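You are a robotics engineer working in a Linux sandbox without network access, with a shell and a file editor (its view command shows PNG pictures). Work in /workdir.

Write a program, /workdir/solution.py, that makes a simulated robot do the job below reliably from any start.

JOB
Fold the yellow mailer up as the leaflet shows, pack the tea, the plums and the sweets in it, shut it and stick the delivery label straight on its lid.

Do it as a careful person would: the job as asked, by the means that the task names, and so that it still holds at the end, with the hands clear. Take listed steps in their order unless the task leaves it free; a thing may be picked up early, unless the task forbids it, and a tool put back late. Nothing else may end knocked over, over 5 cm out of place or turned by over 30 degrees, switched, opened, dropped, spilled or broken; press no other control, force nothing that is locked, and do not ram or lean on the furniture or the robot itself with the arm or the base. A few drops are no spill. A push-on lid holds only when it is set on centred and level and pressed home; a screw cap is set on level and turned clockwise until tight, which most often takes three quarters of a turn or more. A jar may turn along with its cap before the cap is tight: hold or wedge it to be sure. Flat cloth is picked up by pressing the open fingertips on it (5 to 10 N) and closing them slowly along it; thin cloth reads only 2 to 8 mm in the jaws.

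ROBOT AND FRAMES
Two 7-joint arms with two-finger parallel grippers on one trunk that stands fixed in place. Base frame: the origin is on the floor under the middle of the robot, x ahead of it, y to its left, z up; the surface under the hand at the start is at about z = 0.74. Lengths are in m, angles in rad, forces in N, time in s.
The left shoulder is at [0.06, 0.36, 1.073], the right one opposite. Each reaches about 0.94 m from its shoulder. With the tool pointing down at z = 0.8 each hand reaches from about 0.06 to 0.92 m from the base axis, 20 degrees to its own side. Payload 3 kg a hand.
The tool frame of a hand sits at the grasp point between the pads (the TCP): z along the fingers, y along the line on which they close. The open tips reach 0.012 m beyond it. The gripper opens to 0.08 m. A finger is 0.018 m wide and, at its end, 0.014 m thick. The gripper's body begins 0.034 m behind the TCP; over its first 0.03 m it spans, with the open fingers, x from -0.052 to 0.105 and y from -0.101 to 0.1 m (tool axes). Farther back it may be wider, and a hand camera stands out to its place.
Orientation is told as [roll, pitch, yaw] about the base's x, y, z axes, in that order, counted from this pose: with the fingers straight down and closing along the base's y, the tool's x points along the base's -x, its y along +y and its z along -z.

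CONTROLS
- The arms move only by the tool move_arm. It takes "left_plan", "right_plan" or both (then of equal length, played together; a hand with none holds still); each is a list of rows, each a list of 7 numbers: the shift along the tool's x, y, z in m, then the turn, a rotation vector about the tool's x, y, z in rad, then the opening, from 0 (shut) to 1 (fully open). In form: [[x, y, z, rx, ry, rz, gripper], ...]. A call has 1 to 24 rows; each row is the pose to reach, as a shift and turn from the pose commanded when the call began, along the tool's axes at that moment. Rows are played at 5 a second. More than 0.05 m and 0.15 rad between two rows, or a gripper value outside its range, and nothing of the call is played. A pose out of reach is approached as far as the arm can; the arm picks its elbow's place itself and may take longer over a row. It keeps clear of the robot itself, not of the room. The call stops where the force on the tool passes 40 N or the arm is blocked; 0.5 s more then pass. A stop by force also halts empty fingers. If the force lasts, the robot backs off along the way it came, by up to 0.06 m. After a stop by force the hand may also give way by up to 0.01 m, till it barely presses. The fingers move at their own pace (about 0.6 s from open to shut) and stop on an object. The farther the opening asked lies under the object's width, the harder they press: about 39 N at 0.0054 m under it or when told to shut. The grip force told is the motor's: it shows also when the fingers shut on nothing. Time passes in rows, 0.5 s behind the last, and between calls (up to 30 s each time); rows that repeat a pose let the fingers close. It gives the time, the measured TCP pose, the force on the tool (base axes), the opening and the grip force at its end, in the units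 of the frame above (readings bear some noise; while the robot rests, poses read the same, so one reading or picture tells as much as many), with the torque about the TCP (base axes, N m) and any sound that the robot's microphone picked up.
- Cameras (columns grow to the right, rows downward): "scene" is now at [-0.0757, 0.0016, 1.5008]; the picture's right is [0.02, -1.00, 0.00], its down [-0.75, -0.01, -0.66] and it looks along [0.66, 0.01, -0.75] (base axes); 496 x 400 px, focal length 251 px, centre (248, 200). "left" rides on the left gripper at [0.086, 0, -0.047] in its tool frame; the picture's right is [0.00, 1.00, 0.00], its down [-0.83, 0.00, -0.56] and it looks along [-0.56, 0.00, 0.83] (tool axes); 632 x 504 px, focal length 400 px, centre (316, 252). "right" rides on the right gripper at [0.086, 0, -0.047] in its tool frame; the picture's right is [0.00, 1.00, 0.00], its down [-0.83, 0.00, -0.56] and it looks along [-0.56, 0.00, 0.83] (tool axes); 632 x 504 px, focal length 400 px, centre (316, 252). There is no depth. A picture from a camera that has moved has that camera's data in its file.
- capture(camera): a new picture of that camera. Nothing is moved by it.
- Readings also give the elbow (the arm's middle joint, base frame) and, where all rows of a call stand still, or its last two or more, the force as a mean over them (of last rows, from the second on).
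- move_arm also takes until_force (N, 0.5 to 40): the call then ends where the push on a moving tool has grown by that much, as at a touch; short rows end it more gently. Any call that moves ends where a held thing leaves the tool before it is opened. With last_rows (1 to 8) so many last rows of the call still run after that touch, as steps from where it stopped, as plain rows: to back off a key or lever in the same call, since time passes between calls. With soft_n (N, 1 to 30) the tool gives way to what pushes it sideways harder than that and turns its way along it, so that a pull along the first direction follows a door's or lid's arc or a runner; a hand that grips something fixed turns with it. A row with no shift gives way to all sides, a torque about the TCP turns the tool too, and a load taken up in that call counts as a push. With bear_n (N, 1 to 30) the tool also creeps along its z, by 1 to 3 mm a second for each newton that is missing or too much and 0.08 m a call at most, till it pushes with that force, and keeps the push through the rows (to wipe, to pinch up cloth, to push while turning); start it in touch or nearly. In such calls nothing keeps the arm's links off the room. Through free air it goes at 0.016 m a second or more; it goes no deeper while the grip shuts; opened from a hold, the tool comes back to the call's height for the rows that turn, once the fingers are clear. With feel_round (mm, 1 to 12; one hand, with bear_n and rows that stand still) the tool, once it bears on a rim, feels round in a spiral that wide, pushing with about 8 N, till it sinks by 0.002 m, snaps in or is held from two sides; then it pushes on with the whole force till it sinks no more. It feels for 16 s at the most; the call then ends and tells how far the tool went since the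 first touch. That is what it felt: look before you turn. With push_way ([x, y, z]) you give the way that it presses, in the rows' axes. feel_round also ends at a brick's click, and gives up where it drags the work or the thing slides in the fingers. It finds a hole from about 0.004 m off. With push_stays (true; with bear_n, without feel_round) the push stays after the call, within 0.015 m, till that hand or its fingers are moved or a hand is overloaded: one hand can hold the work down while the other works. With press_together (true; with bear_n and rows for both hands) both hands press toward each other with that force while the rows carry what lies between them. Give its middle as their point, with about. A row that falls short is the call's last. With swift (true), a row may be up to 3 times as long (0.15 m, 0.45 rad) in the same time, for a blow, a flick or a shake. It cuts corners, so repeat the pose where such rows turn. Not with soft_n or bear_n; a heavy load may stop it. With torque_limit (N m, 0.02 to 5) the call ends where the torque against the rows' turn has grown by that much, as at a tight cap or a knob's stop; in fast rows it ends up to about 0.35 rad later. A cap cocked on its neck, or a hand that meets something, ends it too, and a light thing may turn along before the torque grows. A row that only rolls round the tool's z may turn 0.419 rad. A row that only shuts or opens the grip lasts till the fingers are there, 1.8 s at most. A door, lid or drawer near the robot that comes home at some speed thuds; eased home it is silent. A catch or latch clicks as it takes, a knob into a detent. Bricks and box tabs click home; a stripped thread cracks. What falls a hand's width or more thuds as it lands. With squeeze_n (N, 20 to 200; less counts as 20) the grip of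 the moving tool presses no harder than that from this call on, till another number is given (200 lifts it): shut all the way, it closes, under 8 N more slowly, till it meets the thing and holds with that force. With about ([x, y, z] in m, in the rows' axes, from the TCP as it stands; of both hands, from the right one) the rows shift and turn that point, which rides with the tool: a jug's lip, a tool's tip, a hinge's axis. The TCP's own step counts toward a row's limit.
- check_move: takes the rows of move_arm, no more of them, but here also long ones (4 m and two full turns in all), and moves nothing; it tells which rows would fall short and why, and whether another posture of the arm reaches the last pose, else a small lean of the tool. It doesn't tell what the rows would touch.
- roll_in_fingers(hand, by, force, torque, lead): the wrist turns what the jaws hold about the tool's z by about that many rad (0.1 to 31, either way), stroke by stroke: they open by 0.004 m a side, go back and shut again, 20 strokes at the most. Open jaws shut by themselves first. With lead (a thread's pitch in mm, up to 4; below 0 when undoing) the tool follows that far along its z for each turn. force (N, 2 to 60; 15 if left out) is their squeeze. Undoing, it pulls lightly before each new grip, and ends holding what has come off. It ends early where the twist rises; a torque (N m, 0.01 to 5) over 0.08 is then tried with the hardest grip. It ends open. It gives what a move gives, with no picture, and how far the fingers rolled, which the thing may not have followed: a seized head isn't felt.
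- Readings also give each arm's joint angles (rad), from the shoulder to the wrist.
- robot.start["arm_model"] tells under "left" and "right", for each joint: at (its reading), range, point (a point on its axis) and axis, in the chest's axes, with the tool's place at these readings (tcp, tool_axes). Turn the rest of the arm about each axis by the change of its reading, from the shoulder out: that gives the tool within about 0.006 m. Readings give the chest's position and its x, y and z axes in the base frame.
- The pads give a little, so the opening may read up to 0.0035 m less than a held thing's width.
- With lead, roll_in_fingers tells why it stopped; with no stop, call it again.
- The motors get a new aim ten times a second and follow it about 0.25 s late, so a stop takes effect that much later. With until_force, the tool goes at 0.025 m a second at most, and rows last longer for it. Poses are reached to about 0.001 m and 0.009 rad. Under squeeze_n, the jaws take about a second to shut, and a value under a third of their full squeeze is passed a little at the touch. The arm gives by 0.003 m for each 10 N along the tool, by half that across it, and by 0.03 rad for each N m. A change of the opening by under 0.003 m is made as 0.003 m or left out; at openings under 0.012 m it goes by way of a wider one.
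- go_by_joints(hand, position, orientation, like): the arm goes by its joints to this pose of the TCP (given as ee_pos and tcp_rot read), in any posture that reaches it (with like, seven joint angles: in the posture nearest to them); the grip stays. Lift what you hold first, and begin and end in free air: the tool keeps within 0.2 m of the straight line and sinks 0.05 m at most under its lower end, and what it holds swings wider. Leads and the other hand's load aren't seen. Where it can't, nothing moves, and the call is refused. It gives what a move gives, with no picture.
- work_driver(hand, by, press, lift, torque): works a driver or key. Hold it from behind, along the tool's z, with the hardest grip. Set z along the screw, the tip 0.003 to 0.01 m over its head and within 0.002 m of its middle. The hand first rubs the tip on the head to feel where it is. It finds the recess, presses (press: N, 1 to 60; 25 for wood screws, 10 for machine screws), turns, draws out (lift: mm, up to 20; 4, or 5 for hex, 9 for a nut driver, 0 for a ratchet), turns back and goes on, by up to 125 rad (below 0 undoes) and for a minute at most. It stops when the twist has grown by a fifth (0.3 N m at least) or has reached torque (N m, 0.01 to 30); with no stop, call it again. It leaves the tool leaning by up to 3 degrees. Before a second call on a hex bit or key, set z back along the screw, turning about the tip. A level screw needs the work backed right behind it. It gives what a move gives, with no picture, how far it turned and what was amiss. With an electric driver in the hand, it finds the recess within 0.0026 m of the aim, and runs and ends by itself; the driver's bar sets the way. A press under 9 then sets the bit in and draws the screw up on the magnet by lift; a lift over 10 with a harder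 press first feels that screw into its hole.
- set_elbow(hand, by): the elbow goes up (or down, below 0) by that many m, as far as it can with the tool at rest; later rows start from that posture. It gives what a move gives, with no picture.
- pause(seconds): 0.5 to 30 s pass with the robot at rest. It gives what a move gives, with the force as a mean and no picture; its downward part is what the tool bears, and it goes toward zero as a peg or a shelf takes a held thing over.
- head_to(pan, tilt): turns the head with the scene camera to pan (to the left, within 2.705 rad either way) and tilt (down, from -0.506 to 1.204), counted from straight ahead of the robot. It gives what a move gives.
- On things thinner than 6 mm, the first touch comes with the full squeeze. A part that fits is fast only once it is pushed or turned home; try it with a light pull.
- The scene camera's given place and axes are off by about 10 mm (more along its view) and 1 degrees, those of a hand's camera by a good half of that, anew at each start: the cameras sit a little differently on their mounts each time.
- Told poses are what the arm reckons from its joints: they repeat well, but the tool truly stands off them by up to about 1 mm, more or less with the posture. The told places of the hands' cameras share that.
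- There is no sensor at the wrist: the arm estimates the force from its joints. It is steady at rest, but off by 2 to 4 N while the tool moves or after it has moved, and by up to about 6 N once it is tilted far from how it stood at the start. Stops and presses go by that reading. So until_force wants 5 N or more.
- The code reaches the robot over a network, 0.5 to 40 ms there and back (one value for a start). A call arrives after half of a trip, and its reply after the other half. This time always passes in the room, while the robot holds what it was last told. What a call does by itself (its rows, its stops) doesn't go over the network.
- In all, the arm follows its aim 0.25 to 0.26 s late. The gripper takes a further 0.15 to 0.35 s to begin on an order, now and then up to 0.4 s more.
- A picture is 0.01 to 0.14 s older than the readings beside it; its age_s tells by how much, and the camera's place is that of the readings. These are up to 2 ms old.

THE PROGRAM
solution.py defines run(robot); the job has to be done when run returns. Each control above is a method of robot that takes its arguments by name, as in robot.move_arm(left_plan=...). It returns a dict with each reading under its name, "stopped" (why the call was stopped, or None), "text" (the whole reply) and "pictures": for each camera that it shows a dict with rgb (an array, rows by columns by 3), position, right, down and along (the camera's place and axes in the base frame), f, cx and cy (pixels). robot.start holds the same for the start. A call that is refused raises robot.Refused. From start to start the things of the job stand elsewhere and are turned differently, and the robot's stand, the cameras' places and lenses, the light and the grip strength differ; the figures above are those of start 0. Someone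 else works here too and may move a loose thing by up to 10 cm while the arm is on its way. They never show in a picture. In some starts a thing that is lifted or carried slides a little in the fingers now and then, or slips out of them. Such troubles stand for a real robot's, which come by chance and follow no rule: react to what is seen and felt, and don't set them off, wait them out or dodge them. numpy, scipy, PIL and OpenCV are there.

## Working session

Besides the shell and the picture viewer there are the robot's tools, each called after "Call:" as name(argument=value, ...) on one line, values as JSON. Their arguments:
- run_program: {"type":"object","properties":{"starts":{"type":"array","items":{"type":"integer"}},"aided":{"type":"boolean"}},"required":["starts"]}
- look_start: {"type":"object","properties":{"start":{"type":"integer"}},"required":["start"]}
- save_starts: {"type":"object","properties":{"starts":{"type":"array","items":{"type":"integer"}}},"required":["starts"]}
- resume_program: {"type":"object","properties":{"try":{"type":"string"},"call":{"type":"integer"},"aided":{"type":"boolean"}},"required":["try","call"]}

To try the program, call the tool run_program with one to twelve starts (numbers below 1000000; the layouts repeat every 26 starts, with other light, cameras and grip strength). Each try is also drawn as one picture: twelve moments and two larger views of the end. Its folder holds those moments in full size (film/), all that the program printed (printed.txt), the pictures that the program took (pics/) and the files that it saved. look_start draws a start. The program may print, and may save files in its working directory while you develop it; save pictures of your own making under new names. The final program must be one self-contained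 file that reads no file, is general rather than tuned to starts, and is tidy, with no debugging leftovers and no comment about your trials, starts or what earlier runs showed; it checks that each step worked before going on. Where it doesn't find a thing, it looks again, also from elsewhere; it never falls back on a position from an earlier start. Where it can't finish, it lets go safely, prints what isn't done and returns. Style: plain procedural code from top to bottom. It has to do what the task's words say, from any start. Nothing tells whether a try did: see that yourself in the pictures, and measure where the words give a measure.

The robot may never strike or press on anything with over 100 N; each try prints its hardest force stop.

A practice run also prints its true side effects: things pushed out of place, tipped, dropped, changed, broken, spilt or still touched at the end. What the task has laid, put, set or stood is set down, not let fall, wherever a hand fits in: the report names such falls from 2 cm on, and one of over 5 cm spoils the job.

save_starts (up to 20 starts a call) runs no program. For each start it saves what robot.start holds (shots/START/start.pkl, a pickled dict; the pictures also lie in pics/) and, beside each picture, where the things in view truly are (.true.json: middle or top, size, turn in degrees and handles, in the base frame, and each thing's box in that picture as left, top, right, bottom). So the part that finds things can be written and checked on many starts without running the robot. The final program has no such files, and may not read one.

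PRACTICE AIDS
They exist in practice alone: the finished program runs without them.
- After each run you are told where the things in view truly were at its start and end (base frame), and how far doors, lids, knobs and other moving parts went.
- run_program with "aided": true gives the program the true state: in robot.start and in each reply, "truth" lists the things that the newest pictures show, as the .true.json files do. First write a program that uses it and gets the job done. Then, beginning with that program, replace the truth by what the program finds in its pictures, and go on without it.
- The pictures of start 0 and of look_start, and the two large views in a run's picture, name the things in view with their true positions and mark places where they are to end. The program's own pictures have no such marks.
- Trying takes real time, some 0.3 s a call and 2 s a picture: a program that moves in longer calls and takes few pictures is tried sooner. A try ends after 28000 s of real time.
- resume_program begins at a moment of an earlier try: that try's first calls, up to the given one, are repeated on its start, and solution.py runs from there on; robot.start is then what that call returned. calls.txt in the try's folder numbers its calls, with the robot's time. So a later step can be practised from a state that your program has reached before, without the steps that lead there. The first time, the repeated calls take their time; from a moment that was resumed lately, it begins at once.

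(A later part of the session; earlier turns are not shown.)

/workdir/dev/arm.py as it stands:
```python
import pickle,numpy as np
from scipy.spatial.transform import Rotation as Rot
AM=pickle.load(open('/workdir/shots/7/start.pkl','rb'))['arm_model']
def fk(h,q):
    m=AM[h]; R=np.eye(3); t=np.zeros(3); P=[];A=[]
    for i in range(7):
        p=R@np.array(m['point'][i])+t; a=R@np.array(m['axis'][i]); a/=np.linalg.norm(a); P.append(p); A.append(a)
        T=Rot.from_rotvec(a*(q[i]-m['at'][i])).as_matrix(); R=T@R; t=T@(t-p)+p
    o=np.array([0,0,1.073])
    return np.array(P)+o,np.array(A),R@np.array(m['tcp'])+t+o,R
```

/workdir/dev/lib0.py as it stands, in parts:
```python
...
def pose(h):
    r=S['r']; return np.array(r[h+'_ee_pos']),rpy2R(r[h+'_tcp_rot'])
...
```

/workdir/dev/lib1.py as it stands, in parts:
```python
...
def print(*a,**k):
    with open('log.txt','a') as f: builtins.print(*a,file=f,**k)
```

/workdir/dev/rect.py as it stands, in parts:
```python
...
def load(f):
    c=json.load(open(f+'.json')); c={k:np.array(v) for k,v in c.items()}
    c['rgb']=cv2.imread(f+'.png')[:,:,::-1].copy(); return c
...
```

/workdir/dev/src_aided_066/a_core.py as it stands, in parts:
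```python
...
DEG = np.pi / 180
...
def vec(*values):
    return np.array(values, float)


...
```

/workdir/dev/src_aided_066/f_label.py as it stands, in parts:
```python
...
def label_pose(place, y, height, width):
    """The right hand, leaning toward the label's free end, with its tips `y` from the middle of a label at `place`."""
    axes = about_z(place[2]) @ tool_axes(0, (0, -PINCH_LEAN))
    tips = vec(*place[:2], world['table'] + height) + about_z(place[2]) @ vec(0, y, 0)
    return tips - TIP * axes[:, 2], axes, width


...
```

View /workdir/m1.png

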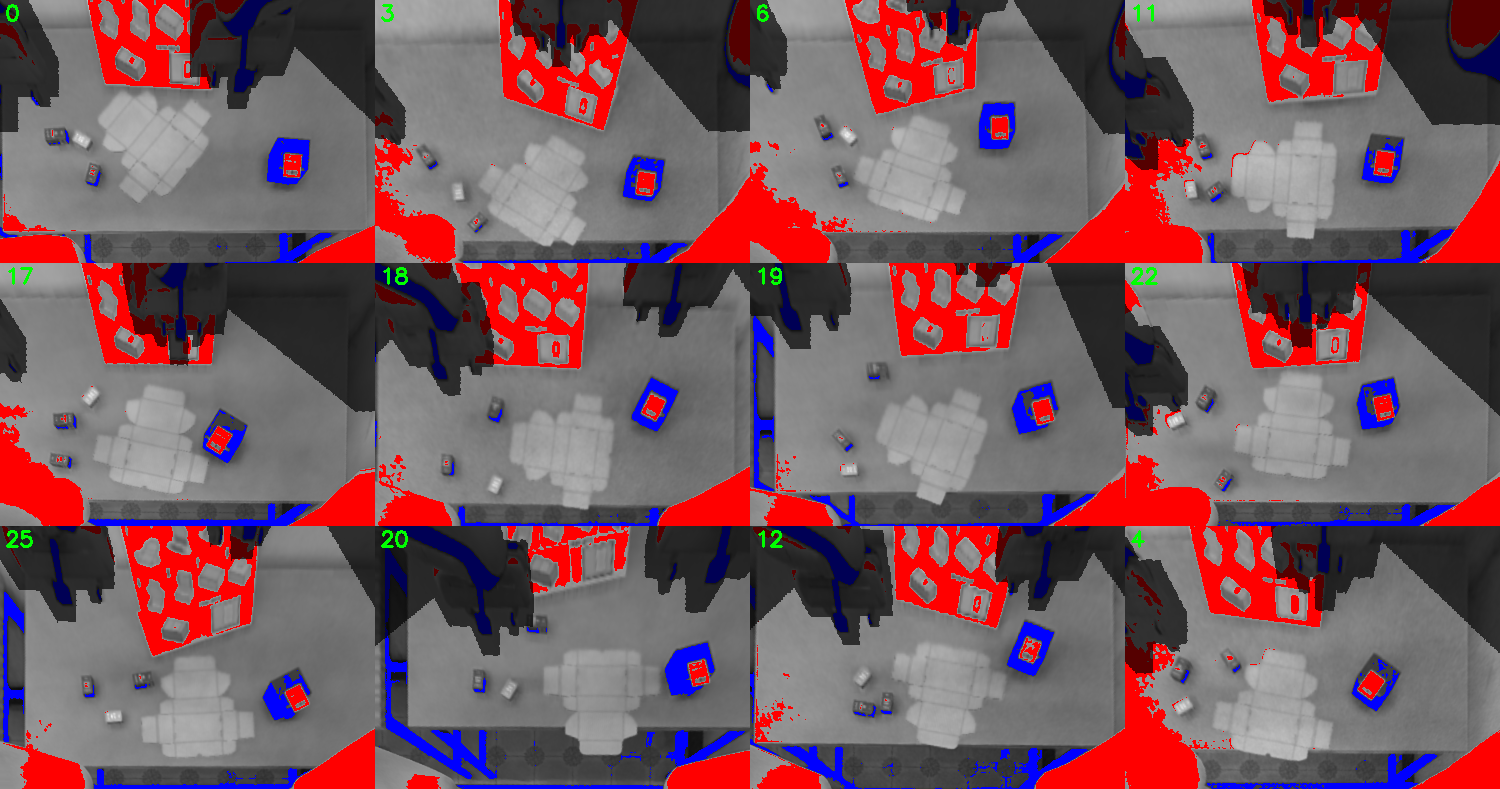

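```bash
cd /workdir && cat > /tmp/r2.py <<'E'
import glob,pickle,json,time,numpy as np,sys
for f in sorted(glob.glob('/workdir/dev/src/*.py')): exec(compile(open(f).read(),f,'exec'))
sys.path.insert(0,'/workdir/dev')
from arm import fk, AM
from scipy.optimize import least_squares
L=json.load(open('/workdir/dev/layouts.json'))
h='right'; m=AM[h]; T0=np.array(m['tool_axes']).T; rg=np.array(m['range'])
rng=np.random.default_rng(0)
def sols(pose):
    out=[]
    def f(q):
        P,A,t,R=fk(h,q)
        mg=np.minimum(q-rg[:,0],rg[:,1]-q)
        return np.r_[(t-pose[0])*50,10*Rotation.from_matrix(R@T0@pose[1].T).as_rotvec(),np.maximum(0.3-mg,0)*0.3,0.02*q[2],0.3*max(0,1.05-P[3][2])]
    for q in ([0,0,0,2.5,0,0.5,-1.5],[0.3,0,0,2.5,2,0.8,-3],[0.3,0,0,2.5,-2,0.8,0.5]):
        r=least_squares(f,np.array(q,float),bounds=(rg[:,0],rg[:,1]),max_nfev=40)
        q=r.x; mg=np.minimum(q-rg[:,0],rg[:,1]-q)
        out.append(f"{'ok' if np.linalg.norm(r.fun[:6])<0.02 else 'NO'} m{mg.min():.2f}j{mg.argmin()+1} q3={q[2]:.1f} q5={q[4]:.1f} q6={q[5]:.1f}")
    return out
for s in range(26):
    l=L[str(s)]['label']; place=vec(l[0],l[1],l[2]*DEG)
    print(s,np.round(l,2),' | '.join(sols(label_pose(place,-0.027,0.075,0.03))))
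E
time python3 /tmp/r2.py; cat runs/068_start11/log.txt | cut -c1-160 | head -20
```

```text
0 [  0.48  -0.38 -95.  ] NO m0.00j6 q3=-1.1 q5=0.0 q6=-0.6 | NO m0.00j5 q3=-0.9 q5=2.9 q6=0.8 | NO m0.00j5 q3=1.3 q5=-2.9 q6=0.8
1 [  0.66  -0.42 -76.  ] NO m0.00j6 q3=1.0 q5=-0.0 q6=-0.6 | ok m0.16j5 q3=-1.2 q5=2.7 q6=1.2 | ok m0.22j5 q3=1.1 q5=-2.6 q6=0.4
2 [  0.68  -0.31 -88.  ] NO m0.00j6 q3=-0.3 q5=-0.0 q6=-0.6 | ok m0.08j5 q3=-1.2 q5=2.8 q6=0.7 | ok m0.05j5 q3=1.0 q5=-2.8 q6=0.6
3 [  0.41  -0.3  -99.  ] NO m0.00j6 q3=-0.7 q5=0.6 q6=-0.6 | ok m0.13j5 q3=2.4 q5=2.7 q6=0.4 | ok m0.03j4 q3=-0.3 q5=-2.5 q6=0.9
4 [   0.48   -0.21 -125.  ] ok m0.20j6 q3=-0.8 q5=2.6 q6=-0.4 | ok m0.20j6 q3=-0.8 q5=2.6 q6=-0.4 | ok m0.44j4 q3=0.0 q5=-1.7 q6=0.9
5 [  0.74  -0.33 -77.  ] NO m0.00j6 q3=0.7 q5=-0.0 q6=-0.6 | ok m0.20j5 q3=-1.1 q5=2.7 q6=0.9 | ok m0.20j5 q3=1.2 q5=-2.7 q6=0.5
6 [  0.64  -0.24 -89.  ] NO m0.00j6 q3=-0.9 q5=0.0 q6=-0.6 | ok m0.09j5 q3=-1.2 q5=2.8 q6=0.6 | ok m0.15j5 q3=0.8 q5=-2.7 q6=0.7
7 [  0.54  -0.5  -68.  ] ok m0.20j6 q3=1.0 q5=-0.3 q6=-0.4 | ok m0.21j6 q3=1.1 q5=0.0 q6=-0.4 | ok m0.44j5 q3=1.0 q5=-2.4 q6=-0.0
8 [  0.51  -0.4  -69.  ] NO m0.00j6 q3=1.1 q5=-0.0 q6=-0.6 | ok m0.06j5 q3=-1.2 q5=2.8 q6=1.5 | ok m0.23j2 q3=1.0 q5=-2.6 q6=0.3
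9 [   0.58   -0.37 -106.  ] NO m0.00j6 q3=-1.1 q5=0.0 q6=-0.6 | ok m0.07j5 q3=-1.1 q5=2.8 q6=0.5 | ok m0.19j5 q3=0.5 q5=-2.7 q6=0.7
10 [   0.49   -0.32 -120.  ] ok m0.08j6 q3=-1.0 q5=0.1 q6=-0.5 | ok m0.33j2 q3=-0.9 q5=2.4 q6=0.2 | ok m0.29j4 q3=-0.1 q5=-2.1 q6=0.8
11 [  0.47  -0.25 -98.  ] NO m0.00j6 q3=-1.1 q5=0.0 q6=-0.6 | ok m0.18j5 q3=-1.0 q5=2.7 q6=0.4 | ok m0.25j4 q3=-0.2 q5=-2.5 q6=0.8
12 [   0.65   -0.34 -112.  ] NO m0.00j6 q3=-1.0 q5=0.0 q6=-0.6 | ok m0.26j5 q3=-1.1 q5=2.6 q6=0.3 | ok m0.46j5 q3=-0.0 q5=-2.4 q6=0.6
13 [  0.46  -0.32 -72.  ] NO m0.00j6 q3=1.0 q5=-0.0 q6=-0.6 | NO m0.00j5 q3=-1.2 q5=2.9 q6=1.1 | NO m0.00j2 q3=0.7 q5=-2.9 q6=0.6
14 [  0.6   -0.35 -59.  ] ok m0.02j6 q3=1.1 q5=-0.0 q6=-0.6 | ok m0.14j5 q3=-1.2 q5=2.7 q6=1.6 | ok m0.30j5 q3=1.1 q5=-2.6 q6=0.2
15 [  0.46  -0.5  -68.  ] ok m0.20j6 q3=0.8 q5=-0.8 q6=-0.4 | ok m0.14j4 q3=1.1 q5=0.1 q6=-0.3 | ok m0.48j2 q3=0.9 q5=-2.3 q6=-0.0
16 [   0.54   -0.22 -123.  ] ok m0.23j6 q3=-0.8 q5=2.3 q6=-0.3 | ok m0.25j6 q3=-0.9 q5=2.6 q6=-0.3 | ok m0.56j4 q3=0.0 q5=-1.8 q6=0.9
17 [   0.42   -0.1  -121.  ] ok m0.53j4 q3=0.0 q5=-1.4 q6=1.0 | NO m0.00j6 q3=-0.9 q5=2.9 q6=-0.6 | ok m0.53j4 q3=0.0 q5=-1.4 q6=1.0
18 [   0.57   -0.34 -116.  ] NO m0.00j6 q3=-1.1 q5=0.0 q6=-0.6 | ok m0.27j2 q3=-1.1 q5=2.6 q6=0.3 | ok m0.49j4 q3=-0.0 q5=-2.3 q6=0.7
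19 [  0.54  -0.36 -75.  ] NO m0.00j6 q3=1.1 q5=-0.0 q6=-0.6 | ok m0.00j5 q3=-1.2 q5=2.9 q6=1.2 | ok m0.03j5 q3=1.1 q5=-2.8 q6=0.6
20 [  0.53  -0.47 -75.  ] NO m0.00j6 q3=1.1 q5=-0.0 q6=-0.6 | ok m0.09j5 q3=-1.2 q5=2.8 q6=1.6 | ok m0.26j2 q3=1.0 q5=-2.6 q6=0.3
21 [   0.43   -0.32 -125.  ] ok m0.18j4 q3=-0.3 q5=-2.0 q6=0.9 | ok m0.38j4 q3=-0.9 q5=2.3 q6=-0.0 | ok m0.18j4 q3=-0.3 q5=-2.0 q6=0.9
22 [  0.54  -0.24 -77.  ] NO m0.00j6 q3=-0.5 q5=-0.0 q6=-0.6 | NO m0.00j5 q3=-1.1 q5=2.9 q6=0.9 | NO m0.00j5 q3=1.2 q5=-2.9 q6=0.9
23 [  0.69  -0.16 -58.  ] NO m0.00j6 q3=0.8 q5=-0.0 q6=-0.6 | ok m0.19j5 q3=-1.2 q5=2.7 q6=1.0 | ok m0.21j5 q3=1.2 q5=-2.7 q6=0.4
24 [   0.74   -0.41 -111.  ] NO m0.00j6 q3=-0.9 q5=0.0 q6=-0.6 | ok m0.27j5 q3=-1.1 q5=2.6 q6=0.3 | ok m0.34j5 q3=-0.0 q5=-2.5 q6=0.5
25 [  0.46  -0.39 -63.  ] NO m0.00j6 q3=1.0 q5=-0.0 q6=-0.6 | ok m0.03j7 q3=2.0 q5=2.8 q6=1.7 | ok m0.30j2 q3=0.9 q5=-2.5 q6=0.2
    at label [ 0.  0. 75.] -98.0 0 [0.06, 0.08, 0.0] [0.815, 0.816] F [-1. -1.  0.] 0.0303 
    pinched [-0.  1. 82.] -98.0 0 [0.06, 0.08, 0.0] [0.815, 0.829] F [ 1. -6. 16.] 0.001 
    peel 25 [ 0.  0. 92.] -98.0 24 [0.06, 0.08, 0.0] [0.815, 0.849] F [ 1. -2. -2.] 0.0003 
    peel 55 [  0.   7. 114.] -98.0 39 [0.06, 0.08, 0.0] [0.829, 0.879] F [ 0. -1. -1.] 0.0003 
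    peeled [  0.   7. 169.] -98.0 40 [0.06, 0.08, 0.0] [0.884, 0.934] F [-1. -1. -1.] 0.0003 
    over [  0.  55. 119.] -98.0 40 [0.06, 0.08, 0.0] [0.834, 0.884] F [-2. -2.  1.] 0.0003 
    z 0.04 [ -0.  59. 100.] -98.0 39 [0.06, 0.08, 0.0] [0.815, 0.864] F [ 0. -2. -1.] 0.0003 
    z 0.025 [ 0. 57. 92.] -98.0 24 [0.06, 0.08, 0.0] [0.815, 0.849] F [-1. -3.  0.] 0.0003 
    z 0.0135 [ 0. 55. 86.] -98.0 11 [0.06, 0.08, 0.0] [0.815, 0.838] F [-2. -2.  1.] 0.0003 
    open [-0. 53. 86.] -98.0 18 [0.06, 0.08, 0.0] [0.815, 0.837] F [ 1. -2. -1.] 0.0122 
    back 20 [-0. 52. 76.] -98.0 2 [0.06, 0.08, 0.0] [0.815, 0.817] F [ 2. -2. -1.] 0.0122 
    back 50 [-0. 52. 76.] -98.0 2 [0.06, 0.08, 0.0] [0.815, 0.817] F [-0. -2. -1.] 0.0122 
real	0m5.077s
user	0m4.287s
sys	0m0.210s
```

```bash
cd /workdir && cat > /tmp/r2.py <<'E'
import glob,pickle,json,time,numpy as np,sys
for f in sorted(glob.glob('/workdir/dev/src/*.py')): exec(compile(open(f).read(),f,'exec'))
sys.path.insert(0,'/workdir/dev')
from arm import fk, AM
from scipy.optimize import least_squares
L=json.load(open('/workdir/dev/layouts.json'))
h='right'; m=AM[h]; T0=np.array(m['tool_axes']).T; rg=np.array(m['range'])
def sol(pose):
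    def f(q):
        P,A,t,R=fk(h,q)
        mg=np.minimum(q-rg[:,0],rg[:,1]-q)
        return np.r_[(t-pose[0])*50,10*Rotation.from_matrix(R@T0@pose[1].T).as_rotvec(),np.maximum(0.15-mg,0)*0.3,0.02*q[4],0.3*max(0,1.25-P[3][2])]
    best=min((least_squares(f,np.array(q,float),bounds=(rg[:,0],rg[:,1]),max_nfev=60) for q in ([0,0,0,2.5,0,0.5,-1.5],[0,0,0,2.5,0,-0.3,-1.5],[0.3,0,0,2.5,-2,0.3,0.5])),key=lambda r:r.cost)
    q=best.x; mg=np.minimum(q-rg[:,0],rg[:,1]-q)
    return f"{'ok' if np.linalg.norm(best.fun[:6])<0.02 else 'NO'} m{mg.min():.2f}j{mg.argmin()+1} q5={q[4]:4.1f} q6={q[5]:4.1f} ez={fk(h,q)[0][3][2]:.2f}"
for s in range(26):
    l=L[str(s)]['label']; place=vec(l[0],l[1],l[2]*DEG); out=[]
    for PINCH_LEAN in (20,28,35):
        p=label_pose(place,-0.03,0.057,0.03); out.append(sol(p))
    print(s,' | '.join(out))
E
time python3 /tmp/r2.py; ls runs/068_start11/pics | head -30 | tr '\n' ' '
```

```text
0 ok m0.14j4 q5= 0.0 q6=-0.4 ez=1.36 | ok m0.38j4 q5=-2.4 q6= 0.3 ez=1.33 | ok m0.24j5 q5=-2.6 q6= 0.5 ez=1.33
1 ok m0.59j6 q5=-0.0 q6= 0.0 ez=1.31 | ok m0.39j6 q5= 0.0 q6=-0.2 ez=1.30 | ok m0.22j6 q5=-0.0 q6=-0.4 ez=1.28
2 ok m0.58j6 q5= 0.0 q6=-0.0 ez=1.31 | ok m0.35j6 q5=-0.0 q6=-0.2 ez=1.30 | ok m0.15j6 q5=-0.0 q6=-0.4 ez=1.29
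3 ok m0.25j4 q5=-2.1 q6= 0.2 ez=1.37 | ok m0.20j4 q5=-2.4 q6= 0.4 ez=1.37 | ok m0.18j4 q5=-2.6 q6= 0.4 ez=1.38
4 ok m0.32j4 q5= 0.0 q6= 0.0 ez=1.34 | ok m0.44j4 q5=-1.4 q6= 0.3 ez=1.36 | ok m0.42j4 q5=-1.3 q6= 0.1 ez=1.33
5 ok m0.70j6 q5=-0.0 q6= 0.1 ez=1.28 | ok m0.48j6 q5=-0.0 q6=-0.1 ez=1.27 | ok m0.30j6 q5=-0.0 q6=-0.3 ez=1.26
6 ok m0.53j6 q5=-0.0 q6=-0.0 ez=1.32 | ok m0.31j6 q5= 0.0 q6=-0.3 ez=1.31 | ok m0.12j6 q5=-0.0 q6=-0.5 ez=1.29
7 ok m0.43j4 q5=-0.0 q6=-0.0 ez=1.33 | ok m0.39j4 q5=-0.0 q6=-0.2 ez=1.31 | ok m0.31j6 q5=-0.0 q6=-0.3 ez=1.28
8 ok m0.26j4 q5=-0.0 q6=-0.2 ez=1.35 | ok m0.18j6 q5=-0.1 q6=-0.4 ez=1.33 | ok m0.04j6 q5=-0.0 q6=-0.5 ez=1.29
9 ok m0.42j6 q5=-0.0 q6=-0.2 ez=1.34 | ok m0.19j6 q5= 0.0 q6=-0.4 ez=1.32 | ok m0.01j6 q5=-0.0 q6=-0.6 ez=1.30
10 ok m0.20j4 q5= 0.0 q6=-0.2 ez=1.35 | ok m0.17j4 q5= 0.1 q6=-0.3 ez=1.33 | ok m0.15j6 q5= 0.0 q6=-0.4 ez=1.29
11 ok m0.20j4 q5=-0.5 q6=-0.3 ez=1.35 | ok m0.10j6 q5= 0.0 q6=-0.5 ez=1.33 | ok m0.36j4 q5=-2.3 q6= 0.5 ez=1.36
12 ok m0.57j6 q5=-0.0 q6=-0.0 ez=1.31 | ok m0.38j6 q5= 0.0 q6=-0.2 ez=1.30 | ok m0.23j6 q5= 0.0 q6=-0.3 ez=1.28
13 ok m0.11j4 q5=-0.6 q6=-0.4 ez=1.36 | ok m0.27j4 q5=-2.3 q6= 0.5 ez=1.25 | ok m0.26j4 q5=-2.6 q6= 0.5 ez=1.23
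14 ok m0.52j4 q5=-0.0 q6=-0.0 ez=1.33 | ok m0.36j6 q5=-0.0 q6=-0.2 ez=1.31 | ok m0.23j6 q5=-0.0 q6=-0.3 ez=1.28
15 ok m0.24j4 q5= 0.5 q6=-0.1 ez=1.35 | ok m0.18j4 q5= 0.0 q6=-0.2 ez=1.32 | ok m0.17j4 q5= 0.1 q6=-0.3 ez=1.29
16 ok m0.47j4 q5= 0.0 q6= 0.1 ez=1.33 | ok m0.44j4 q5=-0.0 q6=-0.0 ez=1.31 | ok m0.44j4 q5= 0.4 q6=-0.1 ez=1.27
17 ok m0.38j4 q5=-0.1 q6= 0.2 ez=1.34 | ok m0.40j4 q5=-0.6 q6= 0.2 ez=1.34 | ok m0.37j4 q5= 0.0 q6= 0.2 ez=1.29
18 ok m0.42j4 q5=-0.0 q6=-0.1 ez=1.33 | ok m0.29j6 q5= 0.0 q6=-0.3 ez=1.32 | ok m0.15j6 q5=-0.0 q6=-0.4 ez=1.29
19 ok m0.29j4 q5=-0.0 q6=-0.2 ez=1.35 | ok m0.11j6 q5=-0.0 q6=-0.5 ez=1.33 | ok m0.44j5 q5=-2.4 q6= 0.4 ez=1.23
20 ok m0.34j4 q5=-0.0 q6=-0.1 ez=1.34 | ok m0.25j6 q5= 0.0 q6=-0.3 ez=1.32 | ok m0.11j6 q5=-0.0 q6=-0.5 ez=1.29
21 ok m0.29j4 q5= 1.7 q6= 0.1 ez=1.32 | ok m0.13j4 q5= 0.9 q6=-0.4 ez=1.34 | ok m0.24j4 q5=-2.0 q6= 0.5 ez=1.38
22 ok m0.35j6 q5=-0.0 q6=-0.2 ez=1.34 | ok m0.10j6 q5=-0.0 q6=-0.5 ez=1.33 | ok m0.38j5 q5=-2.5 q6= 0.4 ez=1.31
23 ok m0.67j6 q5= 0.0 q6= 0.1 ez=1.29 | ok m0.46j6 q5= 0.0 q6=-0.1 ez=1.28 | ok m0.28j6 q5=-0.0 q6=-0.3 ez=1.27
24 ok m0.71j6 q5=-0.0 q6= 0.1 ez=1.28 | ok m0.50j6 q5=-0.0 q6=-0.1 ez=1.27 | ok m0.33j6 q5= 0.0 q6=-0.2 ez=1.26
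25 ok m0.13j4 q5=-0.6 q6=-0.3 ez=1.36 | ok m0.09j4 q5=-0.5 q6=-0.5 ez=1.34 | ok m0.03j6 q5=-0.0 q6=-0.5 ez=1.29
000_left.json 000_left.png 000_right.json 000_right.png 000_scene.json 000_scene.png 001_scene.json 001_scene.png 004_right.json 004_right.png 005_scene.json 005_scene.png 012_left.json 012_left.png 015_left.json 015_left.png 017_left.json 017_left.png 019_left.json 019_left.png 022_left.json 022_left.png 024_left.json 024_left.png 026_left.json 026_left.png 029_left.json 029_left.png 031_left.json 031_left.png 
real	0m15.677s
user	0m15.340s
sys	0m0.098s
```

```bash
cd /workdir && python3 - <<'E'
from PIL import Image
import glob
fs=sorted(glob.glob('runs/068_start11/pics/*left.png'))[1:4]
W=Image.new('RGB',(1500,400))
for i,f in enumerate(fs):
    im=Image.open(f).convert('RGB').rotate(180).point(lambda v:int(255*(v/255)**0.6))
    W.paste(im.resize((500,400),Image.LANCZOS),(i*500,0))
W.save('m1.png')
E
```

```text
(no output)
```

View /workdir/m1.png

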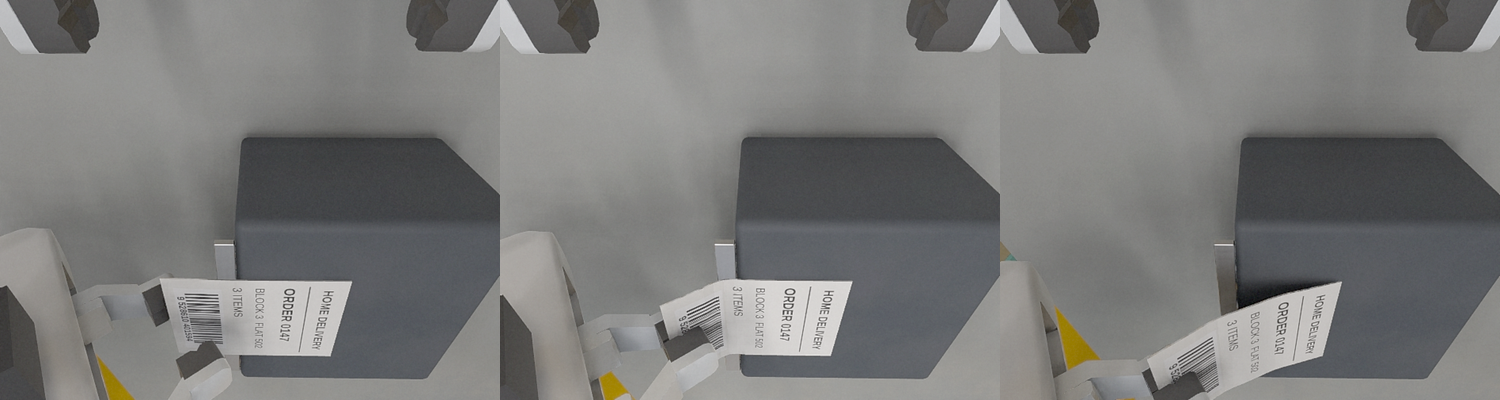

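```bash
cd /workdir && grep -rh "check_move" dev/*.py runs/03*/solution.py | sort | uniq | head -5; grep -rhi "short" runs/03[0-9]*/log.txt | cut -c1-330 | sort | uniq -c | sort -rn | head -8; grep -rh "STOP" runs/0[4-6]*/log.txt | sed 's/STOP [0-9]*//; s/[0-9][0-9.]*/N/g' | cut -c1-200 | sort | uniq -c | sort -rn | head
```

```text
                t = robot.check_move(right_plan=plan_rows(aim(1), [a, b]))['text']
            r = robot.check_move(right_plan=plan_rows(aim(1), [a, b]))
            t = robot.check_move(right_plan=plan_rows(aim(1), [b]))['text']
      1 every row is in reach right hand would fall short: row 2 (row 2: the arm would meet the other arm; short by 0.056 m and 0.0 rad; no clear posture reaches the last pose from here; it does with the tool turned by [0.367, 0.367, 0.035] rad about the base axes)
      1    TEXT 98 right hand out of reach, approached as far as the arm can: row 18 (row 18: the arm would meet the other arm; short by 0.006 m and 0.0 rad)
      1    TEXT 92 right hand out of reach, approached as far as the arm can: row 16 (row 16: the arm would meet the other arm; short by 0.012 m and 0.0 rad)
      1    TEXT 8 right hand out of reach, approached as far as the arm can: row 12 (row 12: the arm would meet the other arm; short by 0.004 m and 0.0 rad)
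      1    TEXT 75 right hand out of reach, approached as far as the arm can: row 22 (row 22: the arm would meet the other arm; short by 0.01 m and 0.0 rad)
      1    TEXT 72 right hand out of reach, approached as far as the arm can: row 22 (row 22: the arm would meet the other arm; short by 0.01 m and 0.0 rad)
      1    TEXT 69 right hand out of reach, approached as far as the arm can: row 17 (row 17: the arm would meet the other arm; short by 0.006 m and 0.0 rad)
      1    TEXT 61 right hand out of reach, approached as far as the arm can: row 18 (row 18: the arm would meet the other arm; short by 0.013 m and 0.0 rad)
     13     stopped in row N (left hand): the held thing left the tool; the commanded pose is now the measured one
     11     stopped in row N (right hand): the held thing left the tool; the commanded pose is now the measured one
      7     stopped in row N (right hand): the force on the tool passed its limit at N N (the readings are from after the stop); the commanded pose is now the me
      5     stopped in row N (left hand): the force on the tool passed its limit at N N (the readings are from after the stop); the commanded pose is now the mea
      4     stopped in row N (left hand): the arm was blocked (hand on something outside); the commanded pose is now the measured one
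      1     stopped in row N (right hand): the force on the tool passed its limit at N N (the readings are from after the stop); the commanded pose is now the m
      1     stopped in row N (right hand): the force on the tool passed its limit at N N (the readings are from after the stop); the commanded pose is now the 
      1     stopped in row N (right hand): the force on the tool passed its limit at N N (the readings are from after the stop) (hand on the other arm); the com
      1     stopped in row N (right hand): the arm was blocked; the commanded pose is now the measured one
      1     stopped in row N (left hand): the force on the tool passed its limit at N N (the readings are from after the stop); the commanded pose is now the me
```

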